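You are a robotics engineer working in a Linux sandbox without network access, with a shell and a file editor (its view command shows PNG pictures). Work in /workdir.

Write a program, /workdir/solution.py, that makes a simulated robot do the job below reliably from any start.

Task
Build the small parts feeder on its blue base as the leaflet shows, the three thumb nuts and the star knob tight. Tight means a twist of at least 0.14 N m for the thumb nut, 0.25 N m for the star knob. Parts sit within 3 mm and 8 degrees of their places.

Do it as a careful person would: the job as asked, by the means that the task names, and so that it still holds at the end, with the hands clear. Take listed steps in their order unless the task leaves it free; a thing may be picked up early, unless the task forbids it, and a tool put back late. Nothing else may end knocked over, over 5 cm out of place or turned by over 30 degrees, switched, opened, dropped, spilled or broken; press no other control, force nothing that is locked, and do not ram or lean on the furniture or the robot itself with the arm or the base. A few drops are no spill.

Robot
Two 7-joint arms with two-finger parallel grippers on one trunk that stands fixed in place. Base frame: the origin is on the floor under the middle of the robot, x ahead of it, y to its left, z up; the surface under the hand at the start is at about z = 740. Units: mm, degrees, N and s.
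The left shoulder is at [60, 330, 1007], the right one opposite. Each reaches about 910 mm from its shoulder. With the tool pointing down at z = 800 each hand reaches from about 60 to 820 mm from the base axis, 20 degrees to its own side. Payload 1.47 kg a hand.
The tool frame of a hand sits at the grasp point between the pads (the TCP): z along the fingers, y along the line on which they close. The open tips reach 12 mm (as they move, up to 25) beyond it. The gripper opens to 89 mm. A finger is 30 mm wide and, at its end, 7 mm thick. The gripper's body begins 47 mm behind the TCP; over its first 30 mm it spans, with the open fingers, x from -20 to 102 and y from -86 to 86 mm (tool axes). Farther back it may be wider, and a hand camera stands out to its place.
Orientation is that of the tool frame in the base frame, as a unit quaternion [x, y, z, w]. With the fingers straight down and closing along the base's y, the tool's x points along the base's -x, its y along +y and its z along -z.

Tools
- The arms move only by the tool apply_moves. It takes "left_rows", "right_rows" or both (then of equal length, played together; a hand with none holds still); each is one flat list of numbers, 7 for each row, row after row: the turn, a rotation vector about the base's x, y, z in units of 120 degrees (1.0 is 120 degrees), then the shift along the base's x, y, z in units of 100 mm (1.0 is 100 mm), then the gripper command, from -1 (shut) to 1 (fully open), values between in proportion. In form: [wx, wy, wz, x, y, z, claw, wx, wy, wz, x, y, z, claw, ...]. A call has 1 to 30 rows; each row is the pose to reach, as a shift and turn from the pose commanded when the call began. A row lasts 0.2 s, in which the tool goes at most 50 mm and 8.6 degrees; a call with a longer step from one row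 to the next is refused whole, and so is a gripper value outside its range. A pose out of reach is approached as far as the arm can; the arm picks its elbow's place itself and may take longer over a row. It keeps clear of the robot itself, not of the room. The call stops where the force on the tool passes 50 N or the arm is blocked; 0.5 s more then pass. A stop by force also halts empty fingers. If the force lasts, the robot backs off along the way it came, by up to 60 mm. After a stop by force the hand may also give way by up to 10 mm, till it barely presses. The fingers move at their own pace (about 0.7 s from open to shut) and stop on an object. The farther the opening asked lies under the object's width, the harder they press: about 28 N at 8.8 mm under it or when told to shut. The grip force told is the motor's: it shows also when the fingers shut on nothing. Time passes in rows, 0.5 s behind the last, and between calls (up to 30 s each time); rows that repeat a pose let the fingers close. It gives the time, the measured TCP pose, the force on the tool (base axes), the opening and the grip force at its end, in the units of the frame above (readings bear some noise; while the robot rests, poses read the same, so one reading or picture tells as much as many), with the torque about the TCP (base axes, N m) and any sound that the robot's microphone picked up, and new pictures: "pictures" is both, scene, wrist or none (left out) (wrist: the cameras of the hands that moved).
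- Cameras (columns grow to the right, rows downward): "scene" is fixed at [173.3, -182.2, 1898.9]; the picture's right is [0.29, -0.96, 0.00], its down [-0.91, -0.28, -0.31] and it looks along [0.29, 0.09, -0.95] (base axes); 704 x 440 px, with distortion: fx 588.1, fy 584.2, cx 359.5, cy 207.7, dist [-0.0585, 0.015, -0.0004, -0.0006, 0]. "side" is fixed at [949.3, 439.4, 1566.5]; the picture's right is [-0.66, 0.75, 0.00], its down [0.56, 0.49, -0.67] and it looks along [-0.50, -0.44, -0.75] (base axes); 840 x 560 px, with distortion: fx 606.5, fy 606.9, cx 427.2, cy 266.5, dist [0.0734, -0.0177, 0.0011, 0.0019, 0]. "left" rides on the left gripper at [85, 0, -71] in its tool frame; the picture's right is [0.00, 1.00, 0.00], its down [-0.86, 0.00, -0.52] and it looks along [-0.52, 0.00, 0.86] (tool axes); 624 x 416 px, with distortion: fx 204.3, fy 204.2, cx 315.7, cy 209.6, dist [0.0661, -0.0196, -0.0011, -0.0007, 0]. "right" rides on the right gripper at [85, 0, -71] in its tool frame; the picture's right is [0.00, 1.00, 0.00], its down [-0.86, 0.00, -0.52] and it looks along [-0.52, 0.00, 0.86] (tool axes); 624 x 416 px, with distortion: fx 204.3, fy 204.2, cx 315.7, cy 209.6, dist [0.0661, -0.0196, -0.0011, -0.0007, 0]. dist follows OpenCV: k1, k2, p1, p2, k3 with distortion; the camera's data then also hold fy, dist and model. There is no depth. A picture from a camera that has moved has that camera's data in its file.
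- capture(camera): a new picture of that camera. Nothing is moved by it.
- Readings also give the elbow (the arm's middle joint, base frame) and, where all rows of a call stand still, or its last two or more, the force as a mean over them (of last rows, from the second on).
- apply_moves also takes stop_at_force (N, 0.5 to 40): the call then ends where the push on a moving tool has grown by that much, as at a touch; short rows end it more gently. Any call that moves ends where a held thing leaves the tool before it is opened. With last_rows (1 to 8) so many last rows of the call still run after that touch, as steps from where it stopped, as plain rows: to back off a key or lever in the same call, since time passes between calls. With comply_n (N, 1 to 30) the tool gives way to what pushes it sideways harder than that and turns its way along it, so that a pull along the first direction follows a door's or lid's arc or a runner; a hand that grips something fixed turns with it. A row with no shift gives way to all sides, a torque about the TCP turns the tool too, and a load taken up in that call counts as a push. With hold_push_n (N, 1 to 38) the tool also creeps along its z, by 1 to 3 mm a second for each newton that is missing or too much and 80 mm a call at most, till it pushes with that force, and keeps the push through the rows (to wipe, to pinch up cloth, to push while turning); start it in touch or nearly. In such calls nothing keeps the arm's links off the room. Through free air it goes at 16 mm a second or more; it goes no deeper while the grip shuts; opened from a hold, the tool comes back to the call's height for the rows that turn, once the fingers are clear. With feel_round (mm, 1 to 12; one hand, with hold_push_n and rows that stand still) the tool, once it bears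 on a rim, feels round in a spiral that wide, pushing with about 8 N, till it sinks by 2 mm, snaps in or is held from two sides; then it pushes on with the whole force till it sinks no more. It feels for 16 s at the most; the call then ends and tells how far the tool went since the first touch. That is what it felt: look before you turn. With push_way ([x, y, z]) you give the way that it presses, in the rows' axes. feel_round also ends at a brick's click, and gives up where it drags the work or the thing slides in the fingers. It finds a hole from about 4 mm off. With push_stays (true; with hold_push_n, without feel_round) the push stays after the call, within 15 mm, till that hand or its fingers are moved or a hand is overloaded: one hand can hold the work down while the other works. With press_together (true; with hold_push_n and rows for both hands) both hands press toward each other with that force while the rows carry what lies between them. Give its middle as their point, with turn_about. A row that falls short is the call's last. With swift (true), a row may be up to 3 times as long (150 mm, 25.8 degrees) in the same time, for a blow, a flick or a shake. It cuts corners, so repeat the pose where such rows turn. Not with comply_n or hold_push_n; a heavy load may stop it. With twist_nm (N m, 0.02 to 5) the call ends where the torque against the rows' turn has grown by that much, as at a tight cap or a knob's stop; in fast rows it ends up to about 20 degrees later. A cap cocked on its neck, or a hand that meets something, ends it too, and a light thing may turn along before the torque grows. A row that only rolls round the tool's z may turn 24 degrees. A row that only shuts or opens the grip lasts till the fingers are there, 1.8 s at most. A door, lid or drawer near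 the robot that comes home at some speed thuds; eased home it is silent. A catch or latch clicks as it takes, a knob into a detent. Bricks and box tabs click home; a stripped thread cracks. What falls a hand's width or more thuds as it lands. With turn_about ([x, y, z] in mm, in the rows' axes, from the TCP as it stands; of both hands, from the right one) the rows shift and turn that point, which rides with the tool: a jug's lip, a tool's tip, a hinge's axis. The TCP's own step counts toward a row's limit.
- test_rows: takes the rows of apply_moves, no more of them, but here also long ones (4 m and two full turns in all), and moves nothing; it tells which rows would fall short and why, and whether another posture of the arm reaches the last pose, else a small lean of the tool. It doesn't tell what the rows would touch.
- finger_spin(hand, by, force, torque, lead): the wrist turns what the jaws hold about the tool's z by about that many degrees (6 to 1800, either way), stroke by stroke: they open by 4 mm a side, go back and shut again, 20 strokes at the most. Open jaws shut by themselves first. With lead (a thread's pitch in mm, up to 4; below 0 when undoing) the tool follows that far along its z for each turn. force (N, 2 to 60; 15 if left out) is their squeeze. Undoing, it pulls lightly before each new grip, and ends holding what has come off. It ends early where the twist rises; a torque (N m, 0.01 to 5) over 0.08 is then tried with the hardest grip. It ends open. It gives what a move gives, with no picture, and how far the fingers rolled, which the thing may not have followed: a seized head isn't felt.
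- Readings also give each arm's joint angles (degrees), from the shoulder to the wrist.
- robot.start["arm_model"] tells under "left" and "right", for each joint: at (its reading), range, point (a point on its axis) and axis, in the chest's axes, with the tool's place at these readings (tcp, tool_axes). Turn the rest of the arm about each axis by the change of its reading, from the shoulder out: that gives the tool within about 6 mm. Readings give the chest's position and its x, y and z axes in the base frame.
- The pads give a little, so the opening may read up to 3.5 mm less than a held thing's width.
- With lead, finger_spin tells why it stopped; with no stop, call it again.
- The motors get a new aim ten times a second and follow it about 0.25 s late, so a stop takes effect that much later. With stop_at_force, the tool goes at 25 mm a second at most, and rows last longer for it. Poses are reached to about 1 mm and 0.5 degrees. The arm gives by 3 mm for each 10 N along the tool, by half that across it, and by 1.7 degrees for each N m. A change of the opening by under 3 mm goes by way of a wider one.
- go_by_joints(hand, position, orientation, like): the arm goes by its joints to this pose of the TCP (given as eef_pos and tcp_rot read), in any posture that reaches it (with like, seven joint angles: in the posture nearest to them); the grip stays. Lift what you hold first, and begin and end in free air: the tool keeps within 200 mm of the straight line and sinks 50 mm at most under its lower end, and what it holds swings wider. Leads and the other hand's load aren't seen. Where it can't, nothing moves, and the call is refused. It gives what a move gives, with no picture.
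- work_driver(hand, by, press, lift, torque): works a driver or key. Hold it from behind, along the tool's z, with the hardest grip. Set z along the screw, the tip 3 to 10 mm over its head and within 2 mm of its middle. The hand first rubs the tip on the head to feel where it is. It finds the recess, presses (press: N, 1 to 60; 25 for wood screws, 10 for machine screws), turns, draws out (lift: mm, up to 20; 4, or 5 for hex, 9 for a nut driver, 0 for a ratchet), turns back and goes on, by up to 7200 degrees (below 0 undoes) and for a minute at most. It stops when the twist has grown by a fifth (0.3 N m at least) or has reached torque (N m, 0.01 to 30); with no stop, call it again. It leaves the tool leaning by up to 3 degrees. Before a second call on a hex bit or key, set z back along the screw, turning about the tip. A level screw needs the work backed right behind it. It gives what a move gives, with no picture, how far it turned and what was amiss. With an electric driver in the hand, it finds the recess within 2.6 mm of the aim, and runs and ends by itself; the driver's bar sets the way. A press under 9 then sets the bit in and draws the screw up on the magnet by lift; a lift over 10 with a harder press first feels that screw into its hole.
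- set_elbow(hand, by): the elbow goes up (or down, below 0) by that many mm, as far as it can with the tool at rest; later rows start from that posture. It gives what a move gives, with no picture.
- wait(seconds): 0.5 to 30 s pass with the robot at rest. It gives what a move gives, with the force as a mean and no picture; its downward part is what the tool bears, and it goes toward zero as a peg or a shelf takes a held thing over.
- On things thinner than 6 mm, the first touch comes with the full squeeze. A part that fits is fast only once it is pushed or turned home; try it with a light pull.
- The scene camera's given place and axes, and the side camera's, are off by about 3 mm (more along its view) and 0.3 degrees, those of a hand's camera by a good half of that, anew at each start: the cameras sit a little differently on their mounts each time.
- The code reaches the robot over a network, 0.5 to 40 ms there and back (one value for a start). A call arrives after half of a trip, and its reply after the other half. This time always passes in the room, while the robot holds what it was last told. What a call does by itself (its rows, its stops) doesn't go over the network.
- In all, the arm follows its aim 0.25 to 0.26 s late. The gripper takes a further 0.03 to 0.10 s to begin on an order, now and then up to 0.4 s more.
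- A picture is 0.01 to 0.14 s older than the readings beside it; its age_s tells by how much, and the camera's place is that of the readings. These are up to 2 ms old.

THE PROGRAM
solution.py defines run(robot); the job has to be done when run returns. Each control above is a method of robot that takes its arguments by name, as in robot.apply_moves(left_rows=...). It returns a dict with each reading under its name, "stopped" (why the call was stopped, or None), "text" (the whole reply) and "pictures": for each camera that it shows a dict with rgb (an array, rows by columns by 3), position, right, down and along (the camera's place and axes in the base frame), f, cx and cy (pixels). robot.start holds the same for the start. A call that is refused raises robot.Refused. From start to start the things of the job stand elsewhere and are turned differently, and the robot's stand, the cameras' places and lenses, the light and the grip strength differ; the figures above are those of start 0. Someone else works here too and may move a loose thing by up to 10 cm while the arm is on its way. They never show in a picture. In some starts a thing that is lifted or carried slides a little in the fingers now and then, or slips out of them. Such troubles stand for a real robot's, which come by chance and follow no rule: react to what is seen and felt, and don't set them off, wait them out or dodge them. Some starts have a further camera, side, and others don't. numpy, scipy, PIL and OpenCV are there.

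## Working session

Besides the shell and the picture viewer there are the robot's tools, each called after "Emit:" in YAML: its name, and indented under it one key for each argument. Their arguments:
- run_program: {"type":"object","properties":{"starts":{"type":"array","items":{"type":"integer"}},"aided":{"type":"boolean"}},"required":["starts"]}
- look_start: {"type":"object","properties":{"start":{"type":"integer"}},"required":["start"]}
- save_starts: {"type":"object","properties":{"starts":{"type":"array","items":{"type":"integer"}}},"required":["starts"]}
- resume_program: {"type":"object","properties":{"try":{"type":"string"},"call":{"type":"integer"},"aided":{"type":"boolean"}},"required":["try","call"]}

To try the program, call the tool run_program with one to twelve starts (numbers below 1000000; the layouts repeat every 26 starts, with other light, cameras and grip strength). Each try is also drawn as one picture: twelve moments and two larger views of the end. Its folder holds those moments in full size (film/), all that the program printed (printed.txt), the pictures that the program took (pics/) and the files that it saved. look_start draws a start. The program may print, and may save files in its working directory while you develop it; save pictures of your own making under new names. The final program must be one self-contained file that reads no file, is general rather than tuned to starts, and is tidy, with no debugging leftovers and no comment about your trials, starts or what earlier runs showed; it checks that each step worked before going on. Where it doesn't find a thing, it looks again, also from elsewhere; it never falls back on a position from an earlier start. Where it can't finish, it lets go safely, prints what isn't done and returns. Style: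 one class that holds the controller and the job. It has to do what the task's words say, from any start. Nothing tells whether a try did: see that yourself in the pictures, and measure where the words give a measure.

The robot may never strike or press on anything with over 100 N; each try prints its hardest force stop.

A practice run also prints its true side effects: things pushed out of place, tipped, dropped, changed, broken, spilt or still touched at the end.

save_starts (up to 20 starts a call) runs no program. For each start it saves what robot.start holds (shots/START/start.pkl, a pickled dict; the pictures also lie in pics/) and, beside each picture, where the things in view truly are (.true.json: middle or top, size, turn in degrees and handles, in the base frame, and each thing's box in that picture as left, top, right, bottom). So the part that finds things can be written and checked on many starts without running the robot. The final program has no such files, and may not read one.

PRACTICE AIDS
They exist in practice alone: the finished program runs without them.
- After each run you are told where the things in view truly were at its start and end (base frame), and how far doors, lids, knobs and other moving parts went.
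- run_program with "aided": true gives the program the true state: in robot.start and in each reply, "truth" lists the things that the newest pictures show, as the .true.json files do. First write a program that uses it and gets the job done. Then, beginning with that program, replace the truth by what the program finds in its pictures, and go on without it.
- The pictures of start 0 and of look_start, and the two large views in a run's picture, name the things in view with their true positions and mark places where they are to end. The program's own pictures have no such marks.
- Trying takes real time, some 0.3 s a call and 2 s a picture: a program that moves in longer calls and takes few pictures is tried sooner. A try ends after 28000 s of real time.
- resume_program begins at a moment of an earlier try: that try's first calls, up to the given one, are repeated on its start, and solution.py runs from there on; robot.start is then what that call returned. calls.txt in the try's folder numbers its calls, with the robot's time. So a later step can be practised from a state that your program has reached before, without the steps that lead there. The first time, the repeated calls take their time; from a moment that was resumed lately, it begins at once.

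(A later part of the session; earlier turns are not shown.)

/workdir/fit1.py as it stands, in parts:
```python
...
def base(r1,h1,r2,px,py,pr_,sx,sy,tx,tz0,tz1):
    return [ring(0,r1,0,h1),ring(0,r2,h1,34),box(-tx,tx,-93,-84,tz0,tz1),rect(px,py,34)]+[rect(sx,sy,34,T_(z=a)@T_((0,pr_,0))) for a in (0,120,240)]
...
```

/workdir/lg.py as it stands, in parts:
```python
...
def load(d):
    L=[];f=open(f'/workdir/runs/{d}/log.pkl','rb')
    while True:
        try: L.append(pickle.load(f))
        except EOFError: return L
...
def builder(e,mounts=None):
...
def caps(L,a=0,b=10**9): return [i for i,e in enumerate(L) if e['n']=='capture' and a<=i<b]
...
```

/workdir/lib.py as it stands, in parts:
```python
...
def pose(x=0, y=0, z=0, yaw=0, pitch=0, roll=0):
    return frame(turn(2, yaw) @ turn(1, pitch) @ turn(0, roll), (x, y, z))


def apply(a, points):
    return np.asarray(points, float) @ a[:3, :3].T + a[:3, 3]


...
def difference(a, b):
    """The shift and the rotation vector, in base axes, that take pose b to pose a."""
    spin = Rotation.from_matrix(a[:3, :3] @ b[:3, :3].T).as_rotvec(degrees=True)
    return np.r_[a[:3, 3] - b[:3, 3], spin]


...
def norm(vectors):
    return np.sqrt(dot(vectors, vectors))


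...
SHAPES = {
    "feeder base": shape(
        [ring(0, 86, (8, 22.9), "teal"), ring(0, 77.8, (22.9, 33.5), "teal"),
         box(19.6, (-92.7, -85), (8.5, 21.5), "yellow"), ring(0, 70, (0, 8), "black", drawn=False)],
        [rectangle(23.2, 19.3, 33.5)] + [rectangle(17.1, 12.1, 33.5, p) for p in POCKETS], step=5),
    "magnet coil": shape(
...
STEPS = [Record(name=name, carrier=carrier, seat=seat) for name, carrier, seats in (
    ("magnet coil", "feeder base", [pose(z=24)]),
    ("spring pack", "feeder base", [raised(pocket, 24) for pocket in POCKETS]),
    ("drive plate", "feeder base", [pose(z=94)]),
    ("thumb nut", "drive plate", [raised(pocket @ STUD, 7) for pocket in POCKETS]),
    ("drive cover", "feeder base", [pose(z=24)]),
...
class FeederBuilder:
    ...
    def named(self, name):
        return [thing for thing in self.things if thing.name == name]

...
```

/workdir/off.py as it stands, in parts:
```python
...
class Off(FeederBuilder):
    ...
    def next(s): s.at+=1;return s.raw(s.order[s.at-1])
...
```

View /workdir/runs/026_start137/film.png

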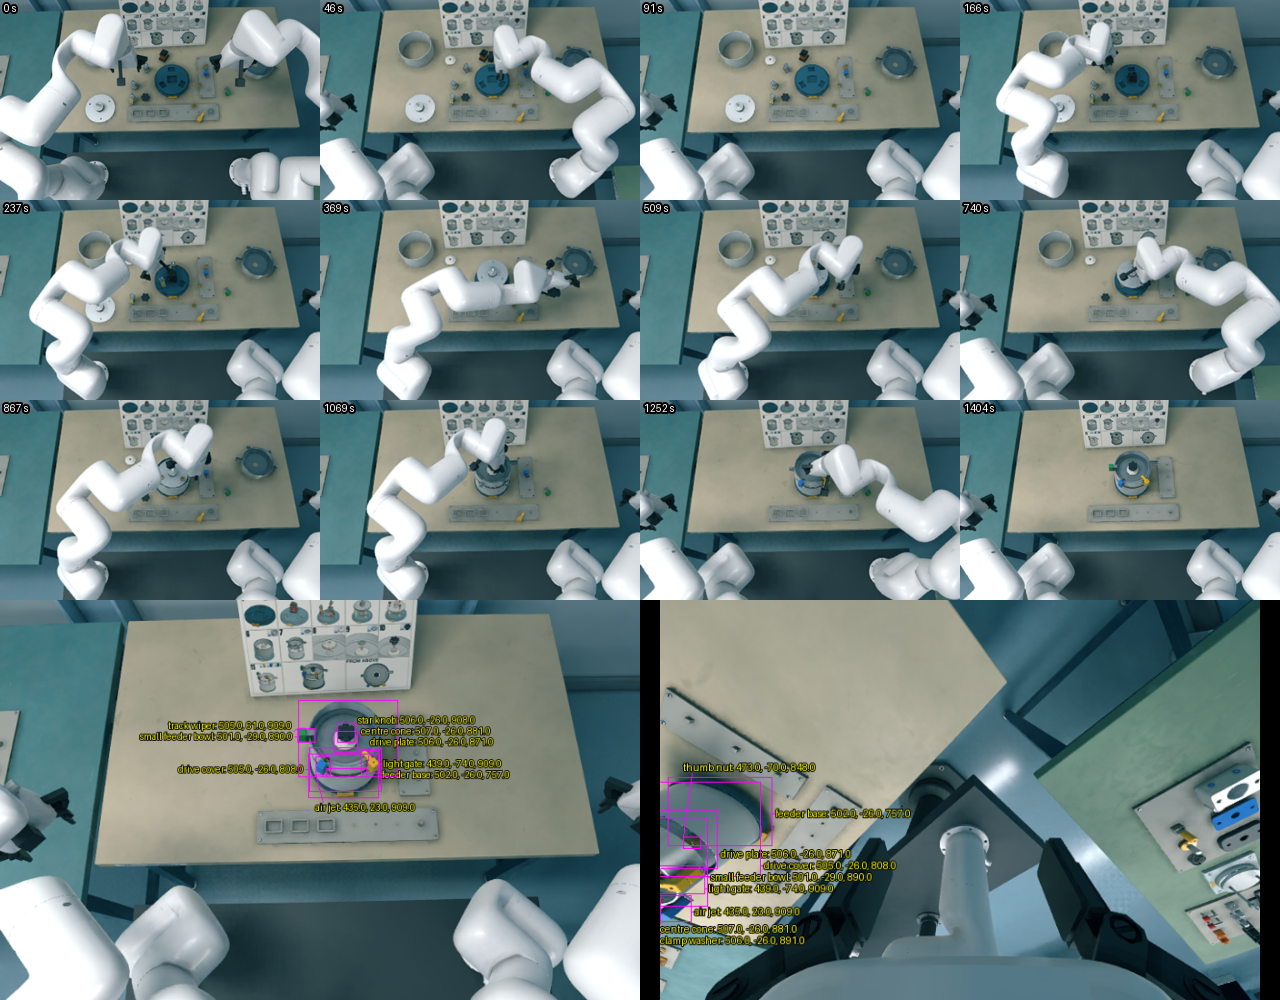

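```bash
cd /workdir; export OMP_NUM_THREADS=1 OPENBLAS_NUM_THREADS=1; cp final_024.py lib.py; cat > b3.py <<'E'
from lg import *
import re
A=[]
for run in sys.argv[1:]:
    L=load(run);C=caps(L);T=open(f'runs/{run}/trace.txt').read()
    ev=[(int(n),nm) for n,nm in re.findall(r'#(\d+) seated (\w+ \w+) True',T)]
    def st(name,k=0):
        n=[n for n,nm in ev if nm==name][k];return builder(L[next((i for i in C if i>=n),C[-1])])
    try:
        B=st('spring pack',-1).base.pose;row=[]
        for name,k,part in (('drive plate',0,'drive plate'),('thumb nut',-1,'drive plate'),('feeder bowl',0,'drive plate'),('feeder bowl',0,'feeder bowl'),('clamp washer',0,'feeder bowl'),('star knob',-1,'feeder bowl'),('track wiper',-1,'feeder bowl')):
            P=st(name,k).named(part)[0].pose;d=difference(P,B);row.append((d[0],d[1],(d[5]+60)%120-60))
        b=builder(L[C[-1]]);e=[norm((b.named(s.name)[0].pose-B@pose(z=128)@s.seat)[:2,3]) for s in STEPS[-3:]]
        tr={t['name']:t for i in C[-6:] for t in L[i]['r'].get('truth') or []}
        et=[norm((tr[s.name]['centre']-apply(B@pose(z=128)@s.seat,SHAPES[s.name].centre))[:2]) for s in STEPS[-3:] if s.name in tr]
        print(run[-2:],'yaw',np.array(row)[:,2].round(1),'xy',np.array(row)[-1,:2].round(1),'seen',np.round(e,1),'true',np.round(et,1),flush=True);A.append(row)
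    except IndexError: print(run,'incomplete')
    del L
print('mean',np.mean(A,0).T,'sd',np.std(A,0).T,sep='\n')
E
python3 b3.py $(ls runs | grep -E "^0(19|20|21)"); python3 - <<'E'
import json
J=json.load(open('/workdir/shots/0/pics/000_scene.true.json'));print(str(J)[:900])
E
```

```text
52 yaw [0.4 0.8 0.9 0.8 0.8 0.6 1.2] xy [0.3 0.4] seen [2.9 2.4 1.9] true [1.8 1.6 1.5]
54 yaw [-0.1 -0.1  0.1 -0.3 -0.4 -0.5 -0.1] xy [0.6 0.2] seen [0.9 1.  1.4] true [1.2 1.4 1.3]
55 yaw [ 0.1 -0.   0.   0.4  0.7  0.2 -0.1] xy [0.3 0.3] seen [0.9 1.6 1.9] true [1.2 1.6 1.6]
61 yaw [0.1 0.6 0.7 0.9 0.9 0.5 0.6] xy [0.3 0.1] seen [1.5 1.  0.9] true [2.4 0.9 0.6]
62 yaw [ 0.  -0.8 -0.8 -0.2 -0.2 -0.2 -0.2] xy [ 0.4 -0.7] seen [1.1 0.1 1.5] true [0.1 1.3 2.1]
69 yaw [ 0.1 -0.4 -0.4  0.3  0.3  0.2 -0.6] xy [-0.6 -0. ] seen [1.3 1.1 1. ] true [1.3 1.  0.4]
71 yaw [-0.4 -0.1 -0.1  0.2  0.1 -0.1 -0.7] xy [ 1.  -0.6] seen [0.2 1.8 2.1] true [0.7 1.6 2.5]
74 yaw [0.3 0.2 0.2 0.4 0.5 0.2 0.6] xy [-0.5  0.3] seen [0.8 1.2 1. ] true [0.6 0.4 0.4]
57 yaw [0.7 0.6 0.6 0.8 0.8 0.7 0.6] xy [0.8 0.5] seen [1.1 0.5 1.3] true [0.4 0.6 1. ]
58 yaw [0.6 0.8 0.9 1.6 1.7 1.8 1. ] xy [0.2 0. ] seen [2.  2.3 1.2] true [1.9 2.2 2.2]
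020_start60 incomplete
63 yaw [-0.2  0.2  0.   0.6  0.6  0.5  0. ] xy [-0.  -0.7] seen [1.  0.6 0.9] true [0.4 0.9 1.1]
020_start67 incomplete
020_start70 incomplete
72 yaw [-0.1  0.5  0.5  0.6  0.4  0.3 -0.2] xy [1.2 0.5] seen [2.1 2.1 1.6] true [0.8 1.5 1.1]
77 yaw [-0.4 -0.2 -0.2 -0.1  0.2 -0.1 -0.2] xy [0.5 0.1] seen [0.6 0.5 0.7] true [1.5 0.9 1. ]
53 yaw [0.4 0.9 0.7 0.4 0.6 0.4 0.4] xy [-0.2 -0.4] seen [0.8 0.8 1.3] true [0.6 0.1 1.3]
56 yaw [-0.1 -0.7 -0.6 -0.8 -1.  -1.  -1. ] xy [0.7 0.4] seen [1.2 2.7 3.1] true [1.2 2.6 2.4]
59 yaw [-0.9 -1.  -0.9 -0.6 -0.6 -0.7 -1.1] xy [ 0.8 -0.6] seen [0.9 2.1 3.1] true [0.5 2.3 2.5]
64 yaw [-1.  -0.7 -0.8 -0.4 -0.6 -0.7 -1.3] xy [ 0.9 -0.2] seen [1.4 3.  3. ] true [0.9 3.2 3.6]
65 yaw [ 0.1 -0.4 -0.2 -0.2  0.  -0.  -0.7] xy [-0.1 -0.3] seen [0.6 1.9 2.1] true [1.1 1.9 2.4]
86 yaw [0.2 0.5 0.  0.8 0.7 0.4 0.5] xy [0.6 0.2] seen [1.9 0.3 1. ] true [1.1 0.6 1. ]
021_start93 incomplete
96 yaw [ 0.  -0.3  0.2  0.2 -0.1 -0.  -0.7] xy [0.1 0.4] seen [1.7 1.8 0.9] true [1.6 1.7 1.8]
mean
[[ 0.34  0.08  0.01  0.35  0.24  0.31  0.37]
 [-0.08  0.   -0.04 -0.08 -0.07  0.02  0.  ]
 [-0.01  0.02  0.04  0.27  0.25  0.12 -0.11]]
sd
[[0.38 0.39 0.35 0.52 0.53 0.48 0.47]
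 [0.51 0.36 0.3  0.36 0.39 0.36 0.4 ]
 [0.42 0.58 0.54 0.56 0.64 0.6  0.7 ]]
{'time_s': 0.0, 'things': [{'name': 'feeder base', 'centre': [532.0, -67.0, 757.0], 'size': [172.0, 179.0, 34.0], 'yaw': 3.0, 'tilt': 0, 'foot_top_z': [740.0, 774.0], 'box': [310, 163, 400, 244]}, {'name': 'magnet coil', 'centre': [597.0, 72.0, 773.0], 'size': [44.0, 36.0, 66.0], 'yaw': -1.0, 'tilt': 0, 'foot_top_z': [740.0, 806.0], 'box': [288, 140, 311, 171]}, {'name': 'spring pack', 'centre': [380.0, 32.0, 784.0], 'size': [33.0, 22.0, 89.0], 'yaw': 106.0, 'tilt': 0, 'foot_top_z': [740.0, 829.0], 'box': [273, 248, 294, 267]}, {'name': 'spring pack', 'centre': [432.0, -220.0, 792.0], 'size': [33.0, 22.0, 89.0], 'yaw': -89.0, 'tilt': 0, 'foot_top_z': [748.0, 837.0], 'box': [404, 258, 427, 278]}, {'name': 'spring pack', 'centre': [404.0, -172.0, 751.0], 'size': [33.0, 22.0, 89.0], 'yaw': -75.0, 'tilt': 90, 'foot_top_z': [740.0, 762.0], 'box': [378, 255, 395, 301]}, {'name': 'drive plate',
```

```bash
cd /workdir && cmp solution.py final_024.py && echo same && wc -l solution.py && python3 -m py_compile solution.py && echo compiled && grep -nE "open\(|imwrite|np\.save|pickle|truth|\.true" solution.py | head -20; grep -nE "^class |^def " solution.py | head -60; cat endm.py; python3 endm.py 026
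```

```text
same
2220 solution.py
compiled
21:def turn(axis, degrees):
33:def frame(rotation, position):
39:def pose(x=0, y=0, z=0, yaw=0, pitch=0, roll=0):
43:def apply(a, points):
47:def shifted(a, shift):
51:def raised(a, height):
55:def twist(vector):
60:def difference(a, b):
66:def dot(a, b):
70:def norm(vectors):
74:def unit(vectors):
78:def wrap(degrees):
82:def bearing(vector):
86:def angle_between(a, b):
90:def lean(a):
95:def swing(a, b):
100:def solid(kind, size, material, place, drawn):
105:def moved(solids, place):
109:def box(x, y, z, material, place=pose(), drawn=True):
115:def ring(inner, outer, z, material, place=pose(), top=None, drawn=True):
121:def rectangle(x, y, z, place=pose()):
125:def polygon(radius, z, corners=0, place=pose()):
131:def distance(solids, points):
147:def near_line(solids, points, eye):
158:def hidden(solids, points, eye, shrink=0.25):
178:def outline(s):
189:def middles(low, high, step):
195:def skin(s, step):
221:def edge_rows(line, step, normal=(0, 0, 0), sideways=(0, 0, 0)):
230:def flank_rows(s, step):
242:def shape(solids, lines=(), step=2.5, period=360, mark=None, holes=(), rests=(0,)):
261:def unhidden(model, rows, eye, blockers, place):
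267:def seen_edges(model, eye, blockers=(), place=pose()):
273:def seen_surface(model, eye, blockers=(), place=pose()):
386:def tip_depth(opening):
392:def gripper(opening):
406:def finger_room(opening, points):
416:def lowest_corner(tool):
421:def lowest_tip(tool, width):
426:def skeleton(hand, joints):
437:def postures(hand, tool):
467:def strain(joints):
477:def posture(hand, tool, like=None):
485:def arm_balls(bends):
492:def body_balls(hand):
498:def hand_balls(opening):
507:def least_gap(balls, others):
511:def between(a, b, share):
528:def colour_votes():
548:def project(view, points):
555:def sample(image, columns, rows, method=cv2.INTER_NEAREST):
563:def bare_view(camera, picture):
575:def grid_over(area, step, height=0):
579:def table_colour(view):
588:def uncovered(view, solids):
597:def develop(view, table):
621:def edge_field(view, columns, rows, blur):
632:def find_edges(view, points, directions, reach):
653:def remount(views, mounts):
659:def refine(model, start, views, reaches, leeway, blockers=(), mounts=None, pivot=None):
import sys,glob,cv2,numpy as np
ims=[]
for d in sorted(glob.glob('runs/'+sys.argv[1]+'_*')):
    f=sorted(glob.glob(d+'/pics/*.png')+glob.glob(d+'/pics/*.jpg'),key=lambda s:int(s.split('/')[-1].split('_')[0]))[-1]
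    im=cv2.imread(f); im=cv2.resize(im,(624,416))[:, 62:562]
    im=np.ascontiguousarray(im); cv2.putText(im,d.split('start')[1]+' '+f.split('/')[-1],(5,20),0,0.6,(0,0,255),2); ims.append(im)
while len(ims)%4: ims.append(ims[0]*0)
cv2.imwrite('v/end.png',np.vstack([np.hstack(ims[i:i+4]) for i in range(0,len(ims),4)]))
```

View /workdir/v/end.png

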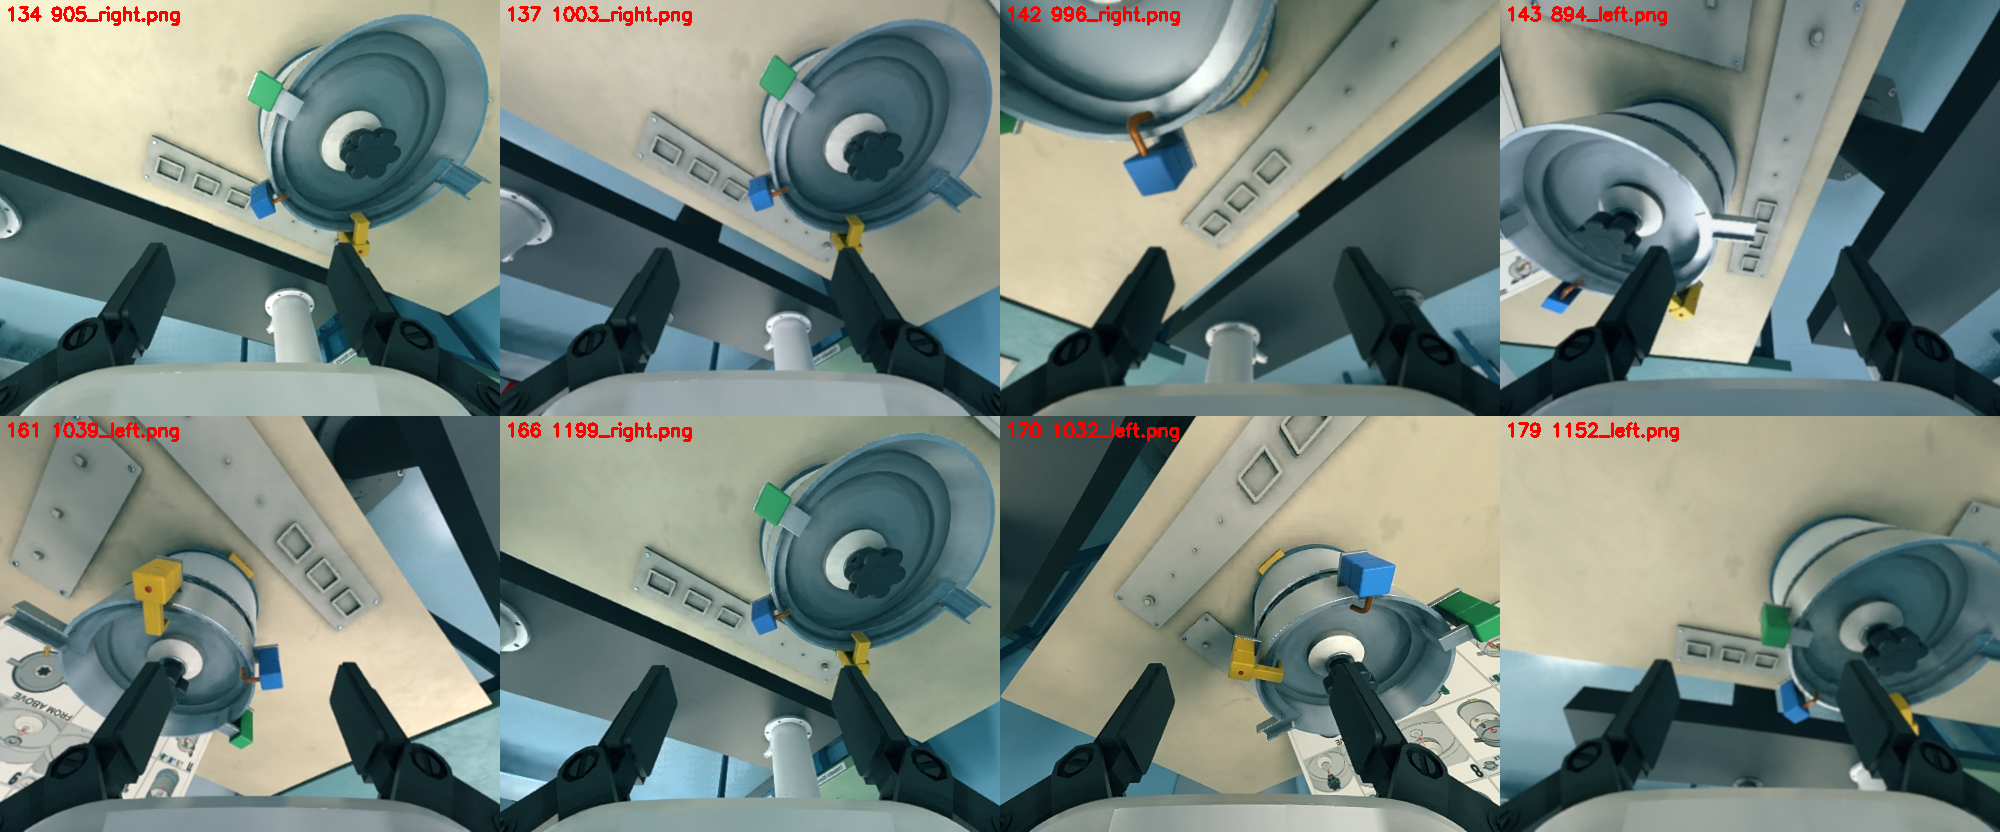

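```bash
cd /workdir && grep -nE "^class " solution.py; tail -n 8 solution.py; for d in runs/026_* runs/025_start150 runs/025_start155 runs/025_start141; do echo "== $d"; tail -n 6 $d/printed.txt; done
```

```text
1286:class FeederBuilder:
        thing, self.held = self.held, None
        if thing:
            self.shift((0, 0, TABLE - lowest(thing.model, self.tool() @ thing.grasp)), 4, stop_at_force=4)
            self.withdraw(self.opening() + 14)


def run(robot):
    FeederBuilder(robot).build()
== runs/026_start134
The thumb nut is tight at 0.157 N m.
The thumb nut is tight at 0.157 N m.
The thumb nut is tight at 0.157 N m.
The star knob is tight at 0.350 N m.
== runs/026_start137
The thumb nut is tight at 0.182 N m.
The thumb nut is tight at 0.182 N m.
The thumb nut is tight at 0.182 N m.
The star knob is tight at 0.350 N m.
The track wiper slipped out of the fingers.
== runs/026_start142
The spring pack slipped out of the fingers.
The thumb nut is tight at 0.168 N m.
The thumb nut is tight at 0.182 N m.
The thumb nut is tight at 0.168 N m.
The star knob is tight at 0.350 N m.
== runs/026_start143
The thumb nut is tight at 0.182 N m.
The thumb nut is tight at 0.182 N m.
The thumb nut is tight at 0.182 N m.
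The star knob is tight at 0.350 N m.
== runs/026_start161
The thumb nut is tight at 0.168 N m.
The thumb nut is tight at 0.157 N m.
The thumb nut is tight at 0.168 N m.
The star knob is tight at 0.350 N m.
== runs/026_start166
The thumb nut is tight at 0.196 N m.
The thumb nut is tight at 0.196 N m.
The thumb nut is tight at 0.196 N m.
The drive cover slipped out of the fingers.
The star knob is tight at 0.350 N m.
== runs/026_start170
The thumb nut is tight at 0.147 N m.
The thumb nut is tight at 0.147 N m.
The thumb nut is tight at 0.157 N m.
The star knob is tight at 0.350 N m.
== runs/026_start179
The thumb nut is tight at 0.182 N m.
The thumb nut is tight at 0.182 N m.
The thumb nut is tight at 0.182 N m.
The star knob is tight at 0.350 N m.
== runs/025_start150
The thumb nut is tight at 0.196 N m.
The thumb nut is tight at 0.196 N m.
The thumb nut is tight at 0.196 N m.
The star knob is tight at 0.350 N m.
== runs/025_start155
The thumb nut is tight at 0.147 N m.
The thumb nut is tight at 0.147 N m.
The thumb nut is tight at 0.147 N m.
The centre cone slipped out of the fingers.
The star knob is tight at 0.350 N m.
== runs/025_start141
The thumb nut is tight at 0.196 N m.
The thumb nut is tight at 0.196 N m.
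The thumb nut slipped out of the fingers.
Stopped: the thumb nut is not to be found. Not done: thumb nut, drive cover, feeder bowl, centre cone, clamp washer, star knob, light gate, air jet, track wiper.
```

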